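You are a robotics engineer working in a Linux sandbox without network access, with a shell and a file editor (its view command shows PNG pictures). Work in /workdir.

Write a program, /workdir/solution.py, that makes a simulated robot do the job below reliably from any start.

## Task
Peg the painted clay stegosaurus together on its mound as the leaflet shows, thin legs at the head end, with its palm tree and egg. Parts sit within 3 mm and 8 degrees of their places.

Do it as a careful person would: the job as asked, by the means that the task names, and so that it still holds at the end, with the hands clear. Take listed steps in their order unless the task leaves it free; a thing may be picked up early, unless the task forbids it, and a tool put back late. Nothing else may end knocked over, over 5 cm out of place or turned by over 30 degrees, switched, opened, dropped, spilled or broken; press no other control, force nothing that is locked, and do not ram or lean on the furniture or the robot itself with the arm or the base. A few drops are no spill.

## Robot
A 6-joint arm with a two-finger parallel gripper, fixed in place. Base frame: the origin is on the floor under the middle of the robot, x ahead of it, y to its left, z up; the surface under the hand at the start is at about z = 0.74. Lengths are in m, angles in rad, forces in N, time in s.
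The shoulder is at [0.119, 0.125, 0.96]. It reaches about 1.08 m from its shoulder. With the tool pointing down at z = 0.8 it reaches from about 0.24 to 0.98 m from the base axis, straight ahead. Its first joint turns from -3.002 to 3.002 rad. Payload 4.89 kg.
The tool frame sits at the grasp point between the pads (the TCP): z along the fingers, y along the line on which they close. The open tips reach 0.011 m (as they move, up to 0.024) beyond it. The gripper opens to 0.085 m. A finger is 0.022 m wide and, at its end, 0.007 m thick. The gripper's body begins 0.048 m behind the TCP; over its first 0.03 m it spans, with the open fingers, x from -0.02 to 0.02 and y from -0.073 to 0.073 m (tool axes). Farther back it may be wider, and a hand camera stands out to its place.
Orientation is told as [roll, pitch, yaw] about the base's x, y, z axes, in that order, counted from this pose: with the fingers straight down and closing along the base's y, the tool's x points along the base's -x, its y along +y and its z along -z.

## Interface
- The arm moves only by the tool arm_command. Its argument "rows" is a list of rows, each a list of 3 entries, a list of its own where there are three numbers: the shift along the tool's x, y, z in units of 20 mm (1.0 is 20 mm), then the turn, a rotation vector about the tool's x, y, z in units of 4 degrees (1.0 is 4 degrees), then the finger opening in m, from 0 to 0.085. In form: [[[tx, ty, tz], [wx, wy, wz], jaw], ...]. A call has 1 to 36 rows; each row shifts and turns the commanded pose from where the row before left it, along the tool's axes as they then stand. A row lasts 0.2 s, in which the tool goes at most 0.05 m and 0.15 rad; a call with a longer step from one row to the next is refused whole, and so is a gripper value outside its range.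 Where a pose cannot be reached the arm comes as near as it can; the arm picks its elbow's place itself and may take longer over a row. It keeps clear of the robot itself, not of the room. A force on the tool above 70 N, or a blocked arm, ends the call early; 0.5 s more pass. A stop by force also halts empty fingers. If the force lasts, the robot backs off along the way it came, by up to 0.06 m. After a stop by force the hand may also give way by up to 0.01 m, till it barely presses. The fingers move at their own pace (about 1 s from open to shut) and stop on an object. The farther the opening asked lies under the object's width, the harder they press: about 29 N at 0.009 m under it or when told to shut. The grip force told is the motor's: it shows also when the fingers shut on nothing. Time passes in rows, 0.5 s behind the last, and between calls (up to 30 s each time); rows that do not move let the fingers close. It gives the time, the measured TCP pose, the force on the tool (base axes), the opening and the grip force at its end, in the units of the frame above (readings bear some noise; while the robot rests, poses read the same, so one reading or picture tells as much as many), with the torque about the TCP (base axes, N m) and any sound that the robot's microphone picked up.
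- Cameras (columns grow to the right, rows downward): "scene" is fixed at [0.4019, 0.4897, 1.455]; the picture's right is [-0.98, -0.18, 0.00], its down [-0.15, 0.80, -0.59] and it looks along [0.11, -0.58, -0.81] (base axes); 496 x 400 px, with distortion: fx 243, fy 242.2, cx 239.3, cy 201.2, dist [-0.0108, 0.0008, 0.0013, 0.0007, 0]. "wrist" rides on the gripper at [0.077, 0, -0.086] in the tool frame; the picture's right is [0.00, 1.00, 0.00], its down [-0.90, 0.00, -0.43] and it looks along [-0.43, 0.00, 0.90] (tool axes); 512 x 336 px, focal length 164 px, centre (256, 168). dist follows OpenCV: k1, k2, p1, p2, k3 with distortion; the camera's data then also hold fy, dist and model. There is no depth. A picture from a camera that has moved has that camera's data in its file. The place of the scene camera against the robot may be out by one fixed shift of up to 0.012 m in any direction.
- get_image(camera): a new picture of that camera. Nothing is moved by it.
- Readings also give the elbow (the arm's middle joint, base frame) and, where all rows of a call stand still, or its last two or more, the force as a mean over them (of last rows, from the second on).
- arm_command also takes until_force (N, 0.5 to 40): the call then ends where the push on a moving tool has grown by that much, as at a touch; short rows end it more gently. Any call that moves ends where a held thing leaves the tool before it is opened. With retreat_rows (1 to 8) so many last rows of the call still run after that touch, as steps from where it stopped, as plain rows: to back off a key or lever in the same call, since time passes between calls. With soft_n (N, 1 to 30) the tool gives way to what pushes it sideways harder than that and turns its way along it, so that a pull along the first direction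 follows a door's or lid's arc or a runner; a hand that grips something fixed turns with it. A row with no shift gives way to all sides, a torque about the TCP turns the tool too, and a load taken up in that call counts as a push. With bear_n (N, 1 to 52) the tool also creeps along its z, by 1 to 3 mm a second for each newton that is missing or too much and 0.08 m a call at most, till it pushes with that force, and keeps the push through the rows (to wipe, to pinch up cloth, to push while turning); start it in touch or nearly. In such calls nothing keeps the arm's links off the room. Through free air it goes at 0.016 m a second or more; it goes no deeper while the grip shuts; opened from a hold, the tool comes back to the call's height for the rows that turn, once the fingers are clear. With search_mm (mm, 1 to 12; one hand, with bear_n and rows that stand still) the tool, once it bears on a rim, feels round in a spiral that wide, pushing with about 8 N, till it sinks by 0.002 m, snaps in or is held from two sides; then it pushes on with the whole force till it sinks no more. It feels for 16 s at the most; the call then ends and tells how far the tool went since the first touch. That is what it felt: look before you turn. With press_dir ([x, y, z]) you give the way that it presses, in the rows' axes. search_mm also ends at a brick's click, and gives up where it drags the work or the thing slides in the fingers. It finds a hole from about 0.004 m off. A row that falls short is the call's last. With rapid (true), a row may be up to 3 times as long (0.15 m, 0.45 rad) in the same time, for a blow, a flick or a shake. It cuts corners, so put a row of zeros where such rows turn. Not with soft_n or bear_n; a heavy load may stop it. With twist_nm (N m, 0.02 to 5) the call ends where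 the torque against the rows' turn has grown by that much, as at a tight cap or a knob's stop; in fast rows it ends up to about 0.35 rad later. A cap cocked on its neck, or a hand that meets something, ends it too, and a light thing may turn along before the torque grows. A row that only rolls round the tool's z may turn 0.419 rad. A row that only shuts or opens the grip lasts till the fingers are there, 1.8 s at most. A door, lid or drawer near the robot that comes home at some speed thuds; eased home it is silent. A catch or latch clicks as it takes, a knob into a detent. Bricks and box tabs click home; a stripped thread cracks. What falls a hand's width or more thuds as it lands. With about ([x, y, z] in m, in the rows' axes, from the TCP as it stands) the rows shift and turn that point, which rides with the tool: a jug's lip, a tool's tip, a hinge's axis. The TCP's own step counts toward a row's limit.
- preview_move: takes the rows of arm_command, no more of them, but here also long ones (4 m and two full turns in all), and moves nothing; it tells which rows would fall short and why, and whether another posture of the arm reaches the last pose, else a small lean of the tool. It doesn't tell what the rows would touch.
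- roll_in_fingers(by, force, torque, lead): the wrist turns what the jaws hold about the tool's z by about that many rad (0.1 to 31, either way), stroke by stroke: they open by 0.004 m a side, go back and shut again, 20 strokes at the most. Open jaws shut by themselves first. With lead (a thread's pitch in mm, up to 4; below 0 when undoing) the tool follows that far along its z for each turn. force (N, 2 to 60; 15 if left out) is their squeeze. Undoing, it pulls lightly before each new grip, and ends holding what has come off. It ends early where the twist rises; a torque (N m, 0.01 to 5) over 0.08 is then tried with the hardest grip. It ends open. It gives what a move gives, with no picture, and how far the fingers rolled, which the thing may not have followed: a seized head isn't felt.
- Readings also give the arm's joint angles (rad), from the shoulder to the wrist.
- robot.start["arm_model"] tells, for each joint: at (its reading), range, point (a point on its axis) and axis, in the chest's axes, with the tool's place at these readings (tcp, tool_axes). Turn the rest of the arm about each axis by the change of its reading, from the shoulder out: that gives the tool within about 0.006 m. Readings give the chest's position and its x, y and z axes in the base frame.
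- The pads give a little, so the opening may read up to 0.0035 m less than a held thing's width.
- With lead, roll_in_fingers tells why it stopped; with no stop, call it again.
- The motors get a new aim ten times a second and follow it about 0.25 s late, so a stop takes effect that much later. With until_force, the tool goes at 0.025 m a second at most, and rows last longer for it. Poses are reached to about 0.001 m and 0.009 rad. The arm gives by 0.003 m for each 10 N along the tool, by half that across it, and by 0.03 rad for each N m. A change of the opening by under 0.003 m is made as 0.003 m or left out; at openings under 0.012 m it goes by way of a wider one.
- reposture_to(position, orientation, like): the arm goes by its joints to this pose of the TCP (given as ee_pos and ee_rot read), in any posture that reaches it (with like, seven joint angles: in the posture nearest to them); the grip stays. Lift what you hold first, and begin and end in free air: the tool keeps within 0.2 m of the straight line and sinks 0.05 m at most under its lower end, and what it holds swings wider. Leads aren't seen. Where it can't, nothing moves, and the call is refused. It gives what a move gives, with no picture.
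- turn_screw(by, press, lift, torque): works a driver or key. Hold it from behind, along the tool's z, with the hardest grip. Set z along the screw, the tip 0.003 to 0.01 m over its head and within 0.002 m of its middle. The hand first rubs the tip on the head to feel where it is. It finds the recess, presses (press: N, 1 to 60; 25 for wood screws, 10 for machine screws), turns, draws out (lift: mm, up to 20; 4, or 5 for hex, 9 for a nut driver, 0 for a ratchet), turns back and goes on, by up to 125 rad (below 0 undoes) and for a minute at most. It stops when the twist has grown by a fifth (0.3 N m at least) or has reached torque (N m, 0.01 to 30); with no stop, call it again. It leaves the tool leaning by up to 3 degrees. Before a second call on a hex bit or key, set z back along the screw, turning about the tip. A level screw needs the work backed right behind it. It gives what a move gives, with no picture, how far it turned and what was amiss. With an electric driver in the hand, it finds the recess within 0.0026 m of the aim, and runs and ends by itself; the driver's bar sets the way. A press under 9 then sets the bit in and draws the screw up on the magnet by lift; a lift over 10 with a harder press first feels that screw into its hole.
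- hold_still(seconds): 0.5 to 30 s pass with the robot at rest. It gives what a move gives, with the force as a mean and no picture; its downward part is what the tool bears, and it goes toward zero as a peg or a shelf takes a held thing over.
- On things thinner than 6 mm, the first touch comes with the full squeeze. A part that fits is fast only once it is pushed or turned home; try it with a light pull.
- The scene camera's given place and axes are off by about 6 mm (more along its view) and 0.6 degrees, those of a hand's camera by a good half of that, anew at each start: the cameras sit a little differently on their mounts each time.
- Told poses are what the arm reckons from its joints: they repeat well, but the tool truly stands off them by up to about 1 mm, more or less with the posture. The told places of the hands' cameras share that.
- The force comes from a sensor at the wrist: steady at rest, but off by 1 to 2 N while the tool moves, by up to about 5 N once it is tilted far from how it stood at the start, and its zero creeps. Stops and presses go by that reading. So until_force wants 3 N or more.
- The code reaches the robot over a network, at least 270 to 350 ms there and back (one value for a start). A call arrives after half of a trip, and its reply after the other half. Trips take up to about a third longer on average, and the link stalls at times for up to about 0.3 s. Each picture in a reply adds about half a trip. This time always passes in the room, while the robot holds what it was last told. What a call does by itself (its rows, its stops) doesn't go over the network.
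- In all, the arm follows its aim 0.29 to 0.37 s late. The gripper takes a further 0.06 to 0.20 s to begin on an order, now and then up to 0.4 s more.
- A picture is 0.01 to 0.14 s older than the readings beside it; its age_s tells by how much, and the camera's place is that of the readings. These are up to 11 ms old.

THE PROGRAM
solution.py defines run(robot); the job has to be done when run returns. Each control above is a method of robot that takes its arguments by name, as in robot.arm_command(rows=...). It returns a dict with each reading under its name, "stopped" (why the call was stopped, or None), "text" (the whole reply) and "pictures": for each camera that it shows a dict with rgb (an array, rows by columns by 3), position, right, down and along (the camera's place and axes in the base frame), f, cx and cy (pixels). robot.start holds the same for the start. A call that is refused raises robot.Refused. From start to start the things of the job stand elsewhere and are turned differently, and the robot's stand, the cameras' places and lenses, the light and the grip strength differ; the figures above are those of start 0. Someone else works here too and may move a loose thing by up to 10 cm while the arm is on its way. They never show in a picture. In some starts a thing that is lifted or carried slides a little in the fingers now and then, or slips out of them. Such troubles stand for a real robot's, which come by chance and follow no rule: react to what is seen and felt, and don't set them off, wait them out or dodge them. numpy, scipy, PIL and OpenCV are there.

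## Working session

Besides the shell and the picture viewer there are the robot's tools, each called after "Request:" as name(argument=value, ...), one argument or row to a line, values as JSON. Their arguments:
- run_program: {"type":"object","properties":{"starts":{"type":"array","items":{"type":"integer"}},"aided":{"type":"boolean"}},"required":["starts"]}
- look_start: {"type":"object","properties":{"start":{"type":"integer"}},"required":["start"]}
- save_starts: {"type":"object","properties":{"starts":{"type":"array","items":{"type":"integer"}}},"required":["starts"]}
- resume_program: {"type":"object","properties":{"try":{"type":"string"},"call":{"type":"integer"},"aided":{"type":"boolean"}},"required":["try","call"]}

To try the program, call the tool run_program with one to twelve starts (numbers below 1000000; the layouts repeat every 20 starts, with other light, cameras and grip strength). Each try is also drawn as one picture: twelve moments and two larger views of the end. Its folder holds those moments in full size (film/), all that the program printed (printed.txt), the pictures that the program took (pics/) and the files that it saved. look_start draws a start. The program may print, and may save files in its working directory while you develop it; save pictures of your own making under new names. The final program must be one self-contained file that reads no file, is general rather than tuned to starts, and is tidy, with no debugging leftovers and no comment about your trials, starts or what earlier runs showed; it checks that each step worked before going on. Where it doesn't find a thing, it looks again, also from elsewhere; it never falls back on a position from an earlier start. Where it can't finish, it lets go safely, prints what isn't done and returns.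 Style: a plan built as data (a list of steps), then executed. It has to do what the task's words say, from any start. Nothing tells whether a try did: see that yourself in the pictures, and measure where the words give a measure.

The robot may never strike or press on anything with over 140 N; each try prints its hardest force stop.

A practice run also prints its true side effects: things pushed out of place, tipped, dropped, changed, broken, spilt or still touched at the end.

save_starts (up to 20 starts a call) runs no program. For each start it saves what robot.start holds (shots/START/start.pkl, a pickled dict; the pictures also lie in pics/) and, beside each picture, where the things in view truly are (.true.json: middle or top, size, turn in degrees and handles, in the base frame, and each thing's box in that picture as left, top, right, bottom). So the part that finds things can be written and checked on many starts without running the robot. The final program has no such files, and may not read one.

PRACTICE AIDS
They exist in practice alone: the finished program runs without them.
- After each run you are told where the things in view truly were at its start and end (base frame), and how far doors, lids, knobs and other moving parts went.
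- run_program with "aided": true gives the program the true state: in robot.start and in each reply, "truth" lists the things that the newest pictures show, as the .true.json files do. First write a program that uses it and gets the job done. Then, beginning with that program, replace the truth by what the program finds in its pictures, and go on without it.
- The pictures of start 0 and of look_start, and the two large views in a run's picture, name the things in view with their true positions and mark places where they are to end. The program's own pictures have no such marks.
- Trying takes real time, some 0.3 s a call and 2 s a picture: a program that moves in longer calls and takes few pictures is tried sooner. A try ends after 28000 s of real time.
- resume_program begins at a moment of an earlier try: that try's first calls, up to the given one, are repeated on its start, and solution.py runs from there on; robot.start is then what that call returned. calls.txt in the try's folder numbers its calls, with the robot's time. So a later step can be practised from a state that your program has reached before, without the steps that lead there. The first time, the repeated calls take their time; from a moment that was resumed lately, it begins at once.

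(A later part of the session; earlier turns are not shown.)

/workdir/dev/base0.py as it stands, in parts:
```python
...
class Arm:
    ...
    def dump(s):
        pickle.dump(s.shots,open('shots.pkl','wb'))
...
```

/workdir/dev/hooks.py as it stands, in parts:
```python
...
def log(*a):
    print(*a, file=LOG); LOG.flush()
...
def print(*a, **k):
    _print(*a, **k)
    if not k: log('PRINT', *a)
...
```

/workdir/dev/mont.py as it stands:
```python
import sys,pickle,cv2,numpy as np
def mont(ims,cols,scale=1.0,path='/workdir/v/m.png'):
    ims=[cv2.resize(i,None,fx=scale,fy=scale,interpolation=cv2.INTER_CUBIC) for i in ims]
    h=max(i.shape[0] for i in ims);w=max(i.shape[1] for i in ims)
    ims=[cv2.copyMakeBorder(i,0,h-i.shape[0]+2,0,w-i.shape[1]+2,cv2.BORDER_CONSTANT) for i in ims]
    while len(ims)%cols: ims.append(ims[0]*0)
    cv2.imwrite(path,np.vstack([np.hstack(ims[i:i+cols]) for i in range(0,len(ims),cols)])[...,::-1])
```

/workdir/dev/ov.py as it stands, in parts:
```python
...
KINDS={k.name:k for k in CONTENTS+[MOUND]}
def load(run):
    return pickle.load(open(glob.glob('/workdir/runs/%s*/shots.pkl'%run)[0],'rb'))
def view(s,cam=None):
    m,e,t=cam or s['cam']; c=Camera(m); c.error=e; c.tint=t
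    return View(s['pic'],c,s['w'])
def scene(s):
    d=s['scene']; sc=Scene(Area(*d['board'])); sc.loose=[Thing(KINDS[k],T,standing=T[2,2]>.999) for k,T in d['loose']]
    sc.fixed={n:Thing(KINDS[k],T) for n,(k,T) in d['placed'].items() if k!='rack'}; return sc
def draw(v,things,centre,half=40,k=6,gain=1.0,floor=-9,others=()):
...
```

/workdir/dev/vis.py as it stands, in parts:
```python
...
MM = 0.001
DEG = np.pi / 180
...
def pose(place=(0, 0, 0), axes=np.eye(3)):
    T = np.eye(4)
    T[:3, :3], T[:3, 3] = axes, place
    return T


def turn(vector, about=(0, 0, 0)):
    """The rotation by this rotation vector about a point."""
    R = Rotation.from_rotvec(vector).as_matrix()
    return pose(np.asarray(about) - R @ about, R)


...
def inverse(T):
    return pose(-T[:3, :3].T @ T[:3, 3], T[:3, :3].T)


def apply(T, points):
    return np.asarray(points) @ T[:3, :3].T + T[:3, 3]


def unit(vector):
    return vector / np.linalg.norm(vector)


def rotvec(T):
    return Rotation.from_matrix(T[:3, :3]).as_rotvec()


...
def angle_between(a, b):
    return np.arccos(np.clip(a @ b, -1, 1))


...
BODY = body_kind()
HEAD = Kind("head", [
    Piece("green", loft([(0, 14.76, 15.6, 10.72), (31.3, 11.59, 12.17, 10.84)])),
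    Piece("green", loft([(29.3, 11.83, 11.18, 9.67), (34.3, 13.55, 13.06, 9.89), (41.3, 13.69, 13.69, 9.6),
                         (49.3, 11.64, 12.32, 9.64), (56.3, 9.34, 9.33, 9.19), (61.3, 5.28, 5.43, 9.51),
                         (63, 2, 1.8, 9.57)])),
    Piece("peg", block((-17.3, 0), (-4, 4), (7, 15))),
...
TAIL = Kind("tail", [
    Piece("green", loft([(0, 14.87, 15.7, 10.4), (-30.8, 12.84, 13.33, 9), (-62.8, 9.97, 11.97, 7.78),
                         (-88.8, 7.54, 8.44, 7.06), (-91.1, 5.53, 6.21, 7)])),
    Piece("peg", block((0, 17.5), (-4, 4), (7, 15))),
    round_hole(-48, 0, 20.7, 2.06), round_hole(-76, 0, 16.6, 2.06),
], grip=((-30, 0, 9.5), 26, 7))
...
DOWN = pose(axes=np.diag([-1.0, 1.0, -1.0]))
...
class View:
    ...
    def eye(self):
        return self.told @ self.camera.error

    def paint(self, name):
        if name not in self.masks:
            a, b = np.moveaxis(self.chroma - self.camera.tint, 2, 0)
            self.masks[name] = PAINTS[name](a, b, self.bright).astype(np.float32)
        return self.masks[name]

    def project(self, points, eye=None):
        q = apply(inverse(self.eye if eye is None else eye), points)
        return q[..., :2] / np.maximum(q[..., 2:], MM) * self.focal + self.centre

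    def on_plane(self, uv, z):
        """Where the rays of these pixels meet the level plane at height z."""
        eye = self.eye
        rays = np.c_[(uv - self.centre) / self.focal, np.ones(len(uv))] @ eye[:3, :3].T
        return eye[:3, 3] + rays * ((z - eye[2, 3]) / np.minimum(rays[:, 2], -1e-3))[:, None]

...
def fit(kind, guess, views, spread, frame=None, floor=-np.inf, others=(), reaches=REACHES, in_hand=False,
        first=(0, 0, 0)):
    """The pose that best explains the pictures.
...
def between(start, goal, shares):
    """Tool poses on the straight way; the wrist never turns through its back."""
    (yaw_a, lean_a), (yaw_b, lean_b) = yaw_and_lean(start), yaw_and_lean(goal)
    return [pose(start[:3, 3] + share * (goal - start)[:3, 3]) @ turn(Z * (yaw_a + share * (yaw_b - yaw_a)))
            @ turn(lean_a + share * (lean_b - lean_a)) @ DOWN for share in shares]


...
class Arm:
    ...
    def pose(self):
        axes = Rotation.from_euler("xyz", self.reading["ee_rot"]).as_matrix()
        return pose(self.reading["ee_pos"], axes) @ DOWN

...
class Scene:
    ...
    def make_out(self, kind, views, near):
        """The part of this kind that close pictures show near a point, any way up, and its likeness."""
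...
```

```bash
cd /workdir/dev; for r in 018_start5 018_start0 018_start2; do echo $r; sed -n '/FALLEN/,$p' ../runs/$r/log.txt | grep -e "module" -e "/feel" -e TOP -e MADE -e "^time" -e "run/run" | sed 's/  */ /g; s/STOP.*/STOP/; s/lean.*F/F/' | cut -c1-110 | sed -n 13,31p; done
```

```text
018_start5
 169.9 <module>/run [620.5 431.8 799.8] yaw 8 F [-3.1 -0.7 5.6] w 0.0 
 172.7 <module>/run [634.7 433.4 802.9] yaw 8 F [-1. -1.6 4.6] w 0.0 
 175.4 <module>/run [647.7 435.1 800.8] yaw 8 F [-0.1 -1.5 4. ] w 0.0 
MADE 0.956290784300035 [621. 409.8 761. ] rv[38.5 42.3 83.9] [-0. 0. 0.]
 202.6 run/feel [620.1 432.2 802.2] yaw 1 F [-0.6 -0.6 1.2] w 0.0 STOP
TOP 0.026315947090138958
 205.3 <module>/run [633.7 433.1 801.4] yaw 1 F [-1.3 0.2 3.6] w 0.0 
 208.1 <module>/run [646.1 433.5 801.6] yaw 1 F [-1.6 -1. 4. ] w 0.0 
 210.8 <module>/run [659.5 433.3 799.3] yaw 1 F [ 0. -1.1 0.3] w 0.0 
MADE 0.9806068269601008 [644.9 410.6 752.5] rv[ 0. -0. 94.] [-0. 0. 0.]
 238.1 run/feel [636.2 432.3 801.5] yaw 4 F [-1.3 -0.4 0.5] w 0.0 STOP
TOP 0.025615947090138924
 240.8 <module>/run [648.4 433.3 802.2] yaw 4 F [-1.3 -0.9 5.2] w 0.0 
 243.6 <module>/run [662.7 434.2 797.3] yaw 4 F [-0.2 -0.7 0.7] w 0.0 
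 246.3 <module>/run [675.8 435.4 784.7] yaw 4 F [ 0. -0.9 0.3] w 0.0 STOP
MADE 0.9822666760629784 [645.2 410.4 752.5] rv[ 0. -0. 94.3] [-0. 0. 0.]
 274.4 run/feel [635.7 431.7 801.8] yaw 4 F [-0.5 -0.3 0.4] w 0.0 STOP
TOP 0.02591594709013889
 277.1 <module>/run [648.7 432.9 801.7] yaw 4 F [-0.6 -0.2 2.8] w 0.0 
018_start0
 175.3 <module>/run [767.6 352.2 798.9] yaw -11 F [-2.1 0.1 4.1] w 0.0 
 178.1 <module>/run [780.9 349.7 801.2] yaw -11 F [-1.2 0.3 4.1] w 0.0 
 180.9 <module>/run [794.5 346.3 799. ] yaw -11 F [ 0.3 -0.4 2.2] w 0.0 
MADE 0.9791746144800038 [771.6 377.3 761. ] rv[50.7 40.3 75.3] [ 0. 0. -0.]
 207.6 run/feel [784. 350. 802.6] yaw -8 F [ 0. -0.3 0.3] w 0.0 STOP
TOP 0.026854371973993985
 210.4 <module>/run [771.3 352.9 801.7] yaw -8 F [-0.7 0.2 3.6] w 0.0 
 213.3 <module>/run [758.2 353.8 798.7] yaw -8 F [ 0.3 -1.9 5.9] w 0.0 
 216.1 <module>/run [744.3 356.1 796.6] yaw -8 F [-1. -0.5 1.9] w 0.0 
MADE 1.01506133674077 [765.6 380.3 751.9] rv[ 0. -0. 81.8] [0. 0. 0.]
 244.3 run/feel [770. 354.5 798.8] yaw -8 F [-0.3 -0.7 0.1] w 0.0 STOP
TOP 0.02305437197399396
 247.1 <module>/run [756.3 356.2 798.7] yaw -8 F [ 0.3 -0.9 3.3] w 0.0 
 249.9 <module>/run [743.6 358.4 798.7] yaw -8 F [ 0.8 -0.9 5.1] w 0.0 
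 252.8 <module>/run [730.4 360.5 791.5] yaw -8 F [-0.2 -0.4 0.1] w 0.0 STOP
MADE 1.0090548606468284 [757. 383.5 752. ] rv[-0. -0. 83.1] [ 0. -0. 0.]
 281.5 run/feel [762.7 357.4 798.9] yaw -7 F [0.3 0.1 0. ] w 0.0 STOP
TOP 0.02315437197399406
 284.3 <module>/run [748.8 358.7 798.6] yaw -7 F [ 0.1 -1. 2.1] w 0.0 
018_start2
 174.2 <module>/run [760.5 364.9 831. ] yaw -0 F [ 0.8 -0.7 4.8] w 0.0 
 178.8 <module>/run [730.3 365.2 814.4] yaw -0 F [-0.2 0.1 0.3] w 0.0 STOP
 183.3 <module>/run [700.1 365.1 786.1] yaw -0 F [0. 0.2 0.5] w 0.0 STOP
MADE 1.0190808546038792 [768.8 364.9 752.5] rv[ 0. -0. 89.6] [-0. -0. 0.]
 212.0 run/feel [786.8 364.7 830.8] yaw -0 F [0. 0.1 0.2] w 0.0 STOP
TOP 0.05462171745993849
 216.5 <module>/run [756.3 365. 831.2] yaw -0 F [2.5 0.2 3.5] w 0.0 
 221.1 <module>/run [726.2 365.2 811.2] yaw -0 F [0. 0.2 0.3] w 0.0 STOP
 225.7 <module>/run [696. 365.4 782.4] yaw -0 F [0.2 0.2 0. ] w 0.0 STOP
MADE 1.01727833278808 [767.9 364.8 752.3] rv[ 0. -0. 89.4] [-0. -0. 0.]
 254.7 run/feel [785.8 364.9 830.9] yaw -1 F [-0.3 0.2 1.3] w 0.0 STOP
TOP 0.05472171745993848
 259.3 <module>/run [755.5 365.3 831.2] yaw -1 F [2. 0.1 3.4] w 0.0 
 263.8 <module>/run [725. 365.5 813.5] yaw -1 F [ 0.2 0.1 -0.1] w 0.0 STOP
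 268.4 <module>/run [695.1 365.3 785. ] yaw -1 F [0.2 0.2 0.4] w 0.0 STOP
MADE 1.0184626700384256 [765.2 364.7 752.4] rv[ 0. -0. 89.] [ 0. -0. 0.]
 297.6 run/feel [783.4 365.4 830.7] yaw -1 F [-0.2 0. 0.4] w 0.0 STOP
TOP 0.0545217174599385
 302.1 <module>/run [753.3 365.9 831.2] yaw -1 F [2.7 0. 4.2] w 0.0 
```

```bash
cd /workdir/dev; cat > t22.py <<'P'
from ov import *
import time,ast,re
from multiprocessing import Pool
def kind_of(n):
    return [k for k in KINDS.values() if all(w in n for w in k.name.split())and not(k is TAIL and 'spike' in n)][0]
def cases():
    out=[]
    for r in ('016_start5','016_start4','017_start5','017_start4','018_start0','018_start5','018_start2','014_start13','014_start33','014_start28')+tuple(sys.argv[2:]):
        L=open('/workdir/runs/%s/log.txt'%r).read(); seen=[]
        for a,b in re.findall(r'FALLEN (\d+) (.*)',L):
            t=ast.literal_eval(b); k=kind_of(t['name'])
            if k in (BODY,HEAD,TAIL) and seen.count((k,t['tilt']))<(1 if t['tilt']==0 else 2): seen.append((k,t['tilt'])); out.append((r,int(a),t))
    t=[t for t in load('015_start35')[43]['truth'] if 'dinosaur tail' in t['name']][0]
    return out+[('015_start35',43,t)]
def one(case):
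    r,i,t=case; S=load(r); k=kind_of(t['name']); c=np.array(t['centre']); sc=scene(S[i]); sc.loose=[p for p in sc.loose if p.kind is not k]
    V=[view(s) for s in S[i:i+3]]; t0=time.time(); score,p=sc.make_out(k,V,c)
    h=int(np.clip(k.radius*1000,40,75))
    return '%s/%d %s true %d got %.0f %s sc %.2f %s %.0fs'%(r[1:3]+r[9:],i,k.name,t['tilt'],angle_between(p.pose[:3,2],Z)/DEG,'S' if p.standing else '',score,np.round((p.middle-c)*1e3).astype(int).tolist(),time.time()-t0),[cv2.resize(draw(v,[p] if sys.argv[1]=='o' else [],p.middle,half=h,k=4),(200,200),interpolation=cv2.INTER_AREA) for v in V],t['tilt']
if __name__=='__main__':
    R=Pool(8).map(one,cases())
    for r in R: print(r[0])
    mont(sum([r[1] for r in R if r[2]>20][:18],[]),9,1,'/workdir/v/a.png')
P
nproc; OMP_NUM_THREADS=1 python t22.py n
```

```text
2
165/16 tail true 0 got 0 S sc 1.02 [0, 0, 2] 26s
164/16 head true 0 got 0 S sc 0.99 [1, 1, -1] 30s
175/16 tail true 0 got 0 S sc 1.02 [0, 0, 1] 28s
175/19 tail true 166 got 0 S sc 0.91 [1, 0, 5] 25s
175/22 tail true 105 got 64  sc 0.89 [5, 0, 3] 25s
175/25 tail true 105 got 109  sc 0.94 [0, 0, 0] 24s
175/37 tail true 166 got 0 S sc 0.85 [1, 1, 5] 28s
174/16 head true 0 got 0 S sc 0.98 [1, 1, -1] 26s
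174/19 head true 153 got 0 S sc 0.91 [1, 1, 2] 30s
174/22 head true 111 got 0 S sc 0.97 [-1, 2, 1] 29s
174/25 head true 111 got 0 S sc 0.97 [0, 1, 1] 30s
174/37 head true 134 got 0 S sc 0.92 [4, 1, 1] 29s
180/16 tail true 0 got 0 S sc 1.02 [1, 0, 1] 28s
180/22 tail true 55 got 60  sc 0.98 [0, 1, 0] 26s
185/16 head true 0 got 0 S sc 0.98 [0, 0, 0] 29s
185/22 head true 54 got 52  sc 0.96 [0, 0, 0] 29s
185/25 head true 111 got 0 S sc 0.98 [-2, 0, 2] 28s
185/28 head true 111 got 0 S sc 0.98 [-3, 0, 2] 26s
185/34 head true 142 got 34  sc 0.95 [-3, 0, 5] 30s
185/37 head true 134 got 0 S sc 0.92 [3, 0, 2] 29s
185/46 head true 153 got 5  sc 0.93 [-1, 0, 6] 31s
185/49 head true 119 got 118  sc 0.91 [1, 0, 0] 29s
185/52 head true 153 got 0 S sc 0.93 [0, 1, 3] 26s
182/16 body true 0 got 0 S sc 1.03 [-1, 0, 1] 27s
1413/43 head true 0 got 0 S sc 0.98 [-1, 0, 1] 19s
1413/46 tail true 0 got 1  sc 0.88 [1, 1, 2] 17s
1433/43 head true 0 got 0 S sc 0.96 [0, 0, 0] 18s
1433/46 tail true 147 got 154  sc 0.94 [0, 0, 0] 15s
1428/43 head true 54 got 53  sc 0.94 [-1, 1, -1] 17s
1428/46 tail true 13 got 13  sc 0.90 [0, 1, 0] 16s
1535/43 tail true 166 got 0 S sc 0.92 [4, 0, 5] 16s
```

View /workdir/v/a.png

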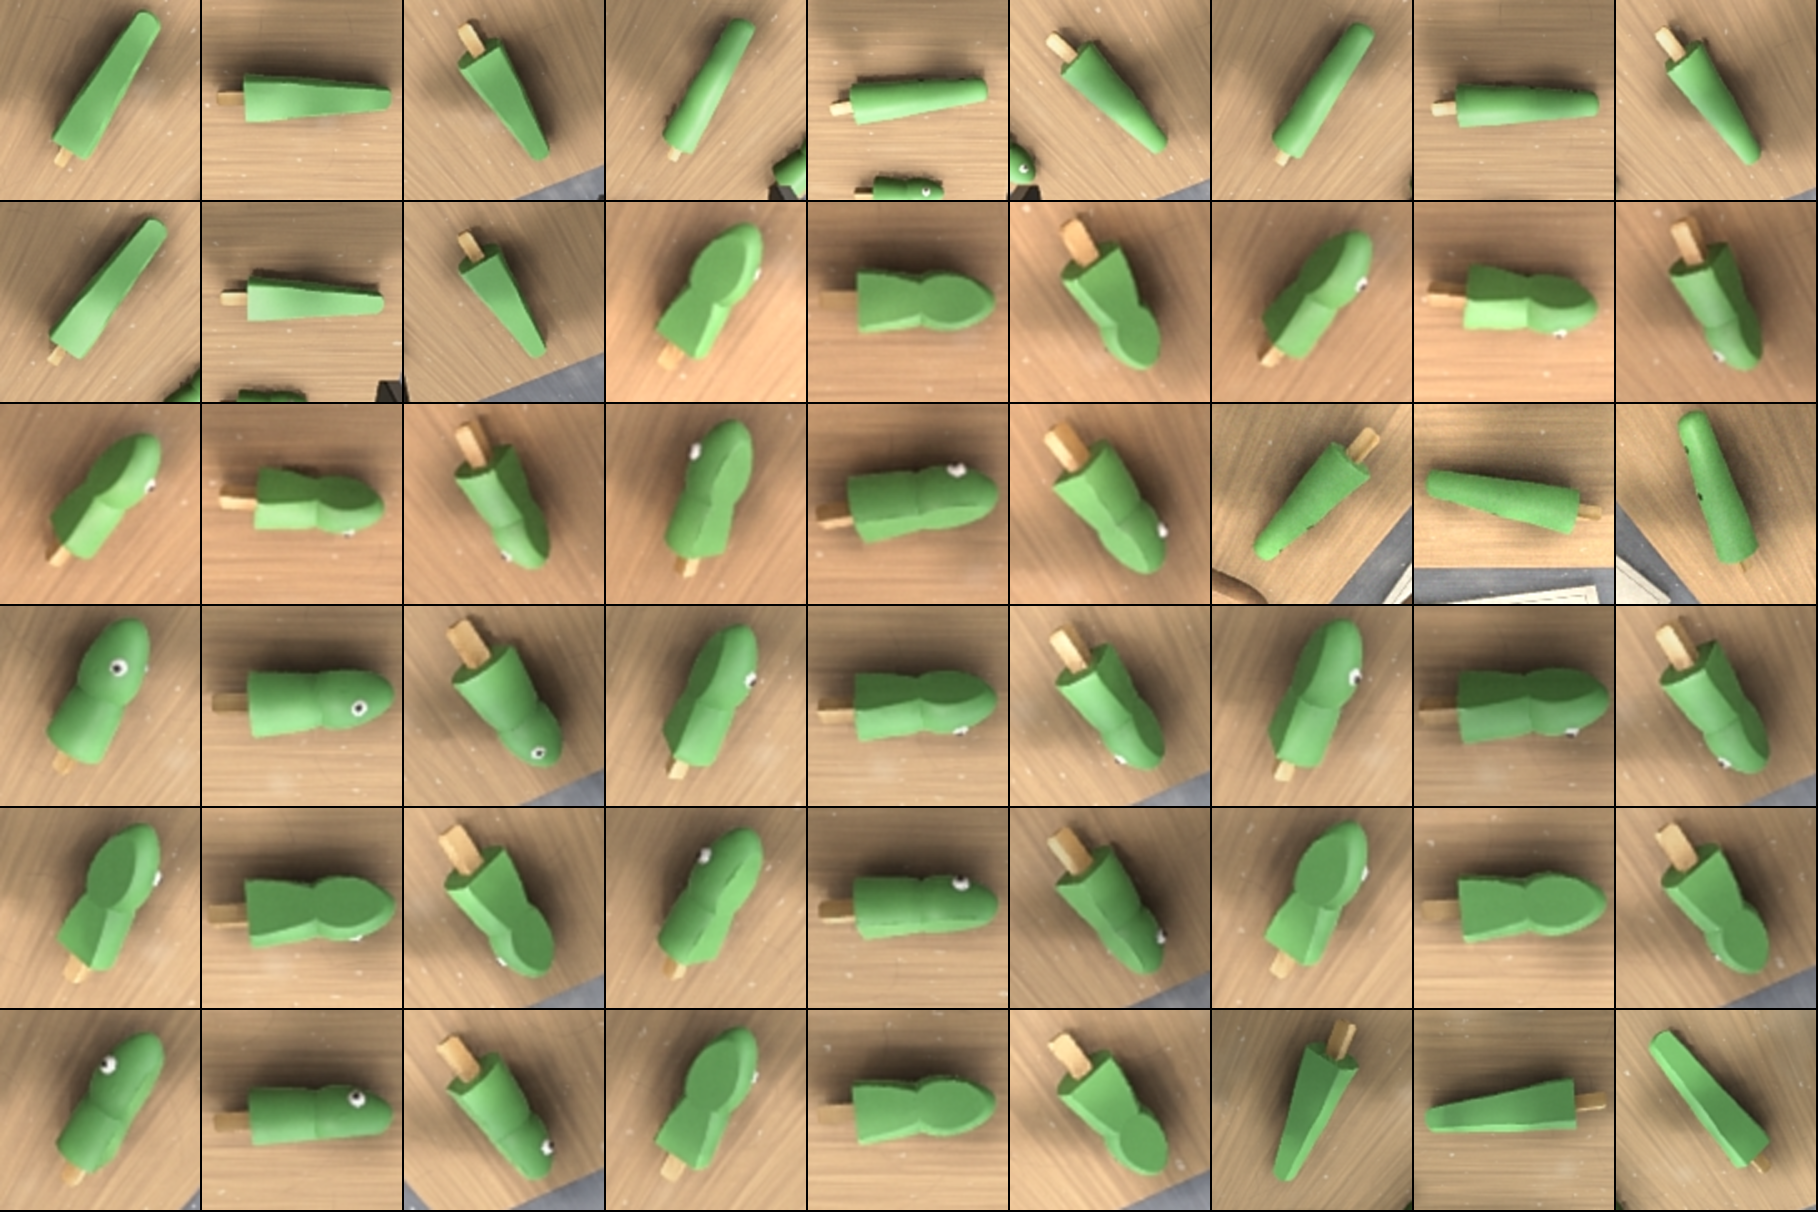

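```bash
cd /workdir/dev; cat > t23.py <<'P'
from t22 import *
import os
def base(case):
    r,i,t=case; S=load(r); k=kind_of(t['name']); c=np.array(t['centre']); sc=scene(S[i]); sc.loose=[p for p in sc.loose if p.kind is not k]
    score,p=sc.make_out(k,[view(s) for s in S[i:i+3]],c); return (r,i,t,k.name,p.pose,S[i:i+3])
if __name__=='__main__':
    pickle.dump(Pool(2).map(base,cases()),open('rolled.pkl','wb'))
P
OMP_NUM_THREADS=1 python t23.py n
cat > t24.py <<'P'
from ov import *
R=pickle.load(open('rolled.pkl','rb'))
# eye position from upright heads
from scipy.optimize import least_squares
for r,i,t,kn,T,S in R:
    if kn=='head' and t['tilt']==0:
        V=[view(s) for s in S]; out=[]
        for sgn in (1,-1):
            A=np.zeros((3,3)); b=np.zeros(3)
            for v in V:
                m=(v.paint('green')<.3)&(v.rgb[...,2]>.8*v.rgb[...,0])
                c=v.project(apply(T,np.array([50,11*sgn,17])*MM)); yy,xx=np.nonzero(m); k=np.hypot(xx-c[0],yy-c[1])<6
                if k.sum()<2: continue
                d=unit(v.on_plane(np.array([[xx[k].mean(),yy[k].mean()]]),.77)[0]-v.eye[:3,3]); P=np.eye(3)-np.outer(d,d); A+=P; b+=P@v.eye[:3,3]
            out.append(np.round(apply(inverse(T),np.linalg.lstsq(A,b,rcond=None)[0])*1e3,1))
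        print(r,out)
for r,i,t,kn,T,S in R:
    k=KINDS[kn]; V=[view(s) for s in S]; res=[]
    for roll in range(0,360,15):
        g=T@turn(X*roll*DEG,k.grip_point); fr=g@pose(k.grip_point)
        f=fit(k,g,V,(3,3,3,5,6,3),frame=fr); res.append((f.misfit,np.arctan2(f.pose[2,1],f.pose[2,2])/DEG))
    res.sort(); best=[res[0]]
    for m,a in res:
        if all(abs((a-b+180)%360-180)>35 for _,b in best): best.append((m,a))
    print(r[1:3]+r[9:],i,kn,t['tilt'],' '.join('%d:%.2f'%(a,m) for m,a in best[:4]))
P
OMP_NUM_THREADS=1 python t24.py
```

```text
016_start4 [array([46.5, 10.7, 17.1]), array([ 46.5, -11.2,  17.5])]
017_start4 [array([46.5, 10.6, 16.8]), array([ 46.4, -11.7,  16.4])]
018_start5 [array([46.6, 10.6, 16.7]), array([ 46.6, -11.7,  16.6])]
014_start13 [array([46.6, 10.5, 17.8]), array([ 46.2, -10.8,  18.3])]
014_start33 [array([46.8, 10.8, 17.8]), array([ 46.9, -11.4,  16.8])]
165 16 tail 0 -2:0.13 177:0.29 134:0.41 -96:0.41
164 16 head 0 -3:0.25 36:0.33 158:0.36 109:0.38
175 16 tail 0 -1:0.13 177:0.28 130:0.35 -89:0.39
175 19 tail 166 -166:0.37 -90:0.54 25:0.56 94:0.61
175 22 tail 105 111:0.33 -164:0.52 -64:0.64 28:0.70
175 25 tail 105 109:0.29 -69:0.66 -178:0.67 -132:0.76
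175 37 tail 166 -154:0.53 -82:0.61 17:0.69 -40:0.77
174 16 head 0 -3:0.23 159:0.33 38:0.34 109:0.38
174 19 head 153 152:0.39 61:0.46 -21:0.47 -169:0.51
174 22 head 111 107:0.22 27:0.27 -46:0.29 144:0.32
174 25 head 111 117:0.22 6:0.28 -70:0.29 -163:0.30
174 37 head 134 -131:0.25 -48:0.32 -169:0.41 15:0.47
180 16 tail 0 -2:0.14 178:0.30 129:0.38 -90:0.41
180 22 tail 55 56:0.18 149:0.38 -169:0.46 108:0.48
185 16 head 0 0:0.26 35:0.31 122:0.35 175:0.39
185 22 head 54 54:0.18 10:0.30 129:0.34 -36:0.36
185 25 head 111 118:0.22 19:0.29 -44:0.31 -163:0.34
185 28 head 111 113:0.25 26:0.34 -42:0.39 -152:0.41
185 34 head 142 137:0.20 -35:0.26 10:0.29 -171:0.30
185 37 head 134 -139:0.25 -62:0.36 -20:0.46 152:0.51
185 46 head 153 152:0.30 -31:0.35 5:0.42 56:0.44
185 49 head 119 -118:0.23 -11:0.62 -172:0.71 -48:0.76
185 52 head 153 148:0.36 -36:0.43 0:0.46 -174:0.46
182 16 body 0 0:0.08 -177:0.51 121:0.96 85:1.03
1413 43 head 0 1:0.26 -172:0.36 108:0.41 -40:0.44
1413 46 tail 0 -1:0.27 -177:0.39 146:0.42 -75:0.49
1433 43 head 0 8:0.36 167:0.44 109:0.50 -37:0.51
1433 46 tail 147 141:0.19 -179:0.30 56:0.35 -85:0.42
1428 43 head 54 52:0.25 143:0.41 5:0.47 -32:0.50
1428 46 tail 13 -1:0.23 177:0.38 139:0.45 -84:0.45
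1535 43 tail 166 172:0.26 130:0.33 -150:0.35 80:0.39
```

```bash
cd /workdir/dev; python - <<'P'
import pickle
d=pickle.load(open('/workdir/shots/5/start.pkl','rb')); m=d['arm_model']
for j in m['joints'] if 'joints' in m else m: print(j)
print({k:v for k,v in m.items() if k!='joints'}); print([k for k in d])
P
sed -n '/FALLEN/,$p' ../runs/017_start5/log.txt | grep -v "fit \[" | sed 's/  */ /g; s/STOP stopped.*/STOP/' | tail -22 | cut -c1-150 | head -16; ls ../runs/017_start5; tail -n 4 ../runs/017_start5/calls.txt | cut -c1-300
```

```text
at
range
point
axis
slides
tcp
tool_axes
{'at': [-0.15935, 0.00541, 0.0, 1.80886, 1.81462, 1.57062, -0.15935], 'range': [[-2.96706, 2.96706], [-1.65806, 1.95477], [0.0, 0.0], [0.03491, 2.86234], [-1.15192, 4.76475], [-2.96706, 2.96706], [-3.05433, 3.05433]], 'point': [[0.06, 0.0, 0.0], [0.0819, 0.1363, 0.0], [0.0819, 0.1363, 0.0], [0.0634, 0.0066, 0.425], [0.439, -0.0538, 0.3305], [0.4591, 0.0716, 0.3305], [0.5579, 0.0557, 0.2305]], 'axis': [[0.0, 0.0, 1.0], [0.1587, 0.9873, 0.0], [0.0, 0.0, 0.0], [0.1587, 0.9873, 0.0], [-0.1587, -0.9873, 0.0], [-0.9873, 0.1587, -0.0004], [0.0004, 0.0002, -1.0]], 'slides': [False, False, False, False, False, False, False], 'tcp': [0.558, 0.0557, 0.0885], 'tool_axes': [[-1.0, 0.0001, -0.0004], [0.0001, 1.0, 0.0002], [0.0004, 0.0002, -1.0]]}
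['stopped', 'text', 'time', 'ee_pos', 'ee_rot', 'ft_force', 'wrist_torque', 'grip_width', 'grasp_force', 'joint angles', 'elbow', 'chest position', 'chest axes', 'pictures', 'arm_model']
 442.5 run/grip [664.6 401.1 831.9] yaw -89 lean [ -0.1 -61.7] e [0. 0. 0.] F [ 1.5 -1. 0.1] w 30.7 
 444.1 <module>/run [664.6 401.1 831.9] yaw -89 lean [ -0.1 -61.7] e [0. 0. 0.] F [ 1.5 -1.1 0.2] w 30.7 
 446.4 run/rise [664.1 400.6 892. ] yaw -89 lean [ -0.1 -61.7] e [-0.5 -0.5 0.1] F [ 0.8 -0.9 0. ] w 30.7 
 450.0 look_at/travel [668.5 383.5 868.8] yaw -60 lean [ 0.1 -10.1] e [-0.1 -0.2 0.6] F [-0.1 -0.5 0.8] w 85.3 
 450.0 look 37 
 453.6 look_at/travel [672.1 389.2 868.6] yaw -0 lean [ 0.1 -10.3] e [-0.2 -0.8 0.4] F [-0.7 -1.1 -0.3] w 85.3 
 453.6 look 38 
 457.2 look_at/travel [668.4 395.6 868.2] yaw 60 lean [ -0.3 -10.3] e [-0.2 -0.7 -0. ] F [-0.6 0. -0.6] w 85.3 
 457.2 look 39 
FALLEN 37 {'name': 'green dinosaur tail', 'centre': [0.685, 0.408, 0.761], 'size': [0.111, 0.028, 0.025], 'yaw': 86.0, 'tilt': 166, 'foot_top_z': [0.7
MADE 0.8480433388905945 [684.3 372.1 752.5] rv[ 0. -0. -93.2] [0. 0. 0.]
 465.8 run/travel [683.6 440.6 868.7] yaw 83 lean [-0.6 49.6] e [-3.6 -6.6 51.8] F [ 1.7 -0.9 0.6] w 34.8 STOP None 
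 467.5 run/travel [683.4 440.3 868.6] yaw 83 lean [-0.5 49.7] e [-0.2 -0.3 -0.1] F [ 1.6 -0.8 0.7] w 34.8 
 469.3 travel/rise [682. 438.6 892.9] yaw 84 lean [-0.7 49.5] e [-1.6 -2. -5.8] F [ 1.7 -0.3 -0.3] w 34.8 STOP None 
Traceback (most recent call last):
 File "solution.py", line 1840, in run
calls.txt
film
film.png
log.txt
pics
printed.txt
shots.pkl
solution.py
157 457.5 s get_image
158 465.8 s arm_command
159 467.5 s arm_command
160 469.3 s arm_command
```

```bash
cd /workdir/dev; cat > ik.py <<'P'
from ov import *
d=pickle.load(open('/workdir/shots/5/start.pkl','rb')); m=d['arm_model']; C=pose(d['chest position'],np.array(d['chest axes']).T)
J=[0,1,3,4,5,6]
def chain(q):
    T=np.eye(4); pts=[]
    for j,a in zip(J,q):
        pts.append(apply(C@T,m['point'][j])); T=T@turn(np.array(m['axis'][j])*(a-m['at'][j]),m['point'][j])
    return C@T@pose(m['tcp'],np.array(m['tool_axes']).T),pts
def ik(G):
    f=lambda q:np.r_[(chain(q)[0]-G)[:3,3]*5,rotvec(chain(q)[0]@inverse(G))]
    q=np.array(m['at'])[J]; q[5]=q[5]-0
    T0=chain(q)[0]; G0=G
    for s in np.linspace(.2,1,5):
        G=between(T0,G0,[s])[0]; q=least_squares(f,q).x
    return q
if __name__=='__main__':
  for p,y,l in [((.6836,.4406,.8687),83,(0,49.6)),((.687,.447,.817),83,(0,58)),((.6646,.4316,.8196),80,(0,54.3)),((.665,.43,.78),90,(0,58)),((.6646,.4011,.8319),-89,(0,-62)),((.6855,.3631,.8658),48,(-55.5,-3.3))]:
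    G=pose(p)@turn(Z*y*DEG)@turn(np.r_[l,0]*DEG)@DOWN; q=ik(G); print(q,[np.round(x,2) for x in chain(q)[1][3:]])
P
python ik.py; grep -n -A3 -B3 "yaw 48" ../runs/017_start4/log.txt | sed 's/  */ /g' | cut -c1-150
```

```text
[ 0.62  1.41 -0.    0.75  2.17 -0.62] [array([0.71, 0.47, 1.09]), array([0.64, 0.58, 1.09]), array([0.7 , 0.55, 0.96])]
[ 0.64  1.49  0.    0.74  2.25 -0.56] [array([0.71, 0.49, 1.02]), array([0.63, 0.59, 1.02]), array([0.69, 0.56, 0.9 ])]
[ 0.62  1.44  0.09  0.75  2.17 -0.52] [array([0.72, 0.48, 1.03]), array([0.64, 0.58, 1.03]), array([0.68, 0.55, 0.9 ])]
[ 0.66  1.33  0.46  1.01  2.31 -0.6 ] [array([0.69, 0.49, 0.98]), array([0.61, 0.59, 0.98]), array([0.66, 0.55, 0.86])]
[0.64 1.22 0.57 0.96 2.37 2.56] [array([0.68, 0.47, 1.02]), array([0.61, 0.57, 1.02]), array([0.66, 0.53, 0.9 ])]
[ 0.61  0.81  1.59  2.8   2.48 -0.43] [array([0.53, 0.33, 0.96]), array([0.45, 0.44, 0.96]), array([0.59, 0.44, 0.95])]
883- 403.9 <module>/run [681.9 415.2 775.7] yaw 87 lean [ 0.2 57.7] e [-0.3 1.2 0. ] F [0.5 0.7 1.9] w 41.3 
884- 405.5 run/grip [681.9 415.2 775.8] yaw 87 lean [ 0.1 57.7] e [-0.3 1.2 0.1] F [0.6 0.7 2.1] w 25.7 
885-TOPPLE 0
886: 415.1 <module>/run [685.5 363.1 865.8] yaw 48 lean [-55.5 -3.3] e [ 20.6 -16.1 43.4] F [-0.3 0.7 -0.7] w 25.7 STOP None 
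887- 520.5 run/feel [666.8 380.3 817.5] yaw -90 lean [ -0. -54.9] e [1.9 1.1 4.1] F [0.5 1. 0.7] w 25.1 
888- 522.1 run/grip [666.8 380.2 816.7] yaw -90 lean [ -0.1 -54.9] e [1.9 1. 3.3] F [0.7 1.1 1.1] w 38.1 
889- 523.7 <module>/run [666.8 380.2 816.7] yaw -90 lean [ -0.1 -54.9] e [1.9 1. 3.3] F [0.6 0.8 1.2] w 38.1 
```

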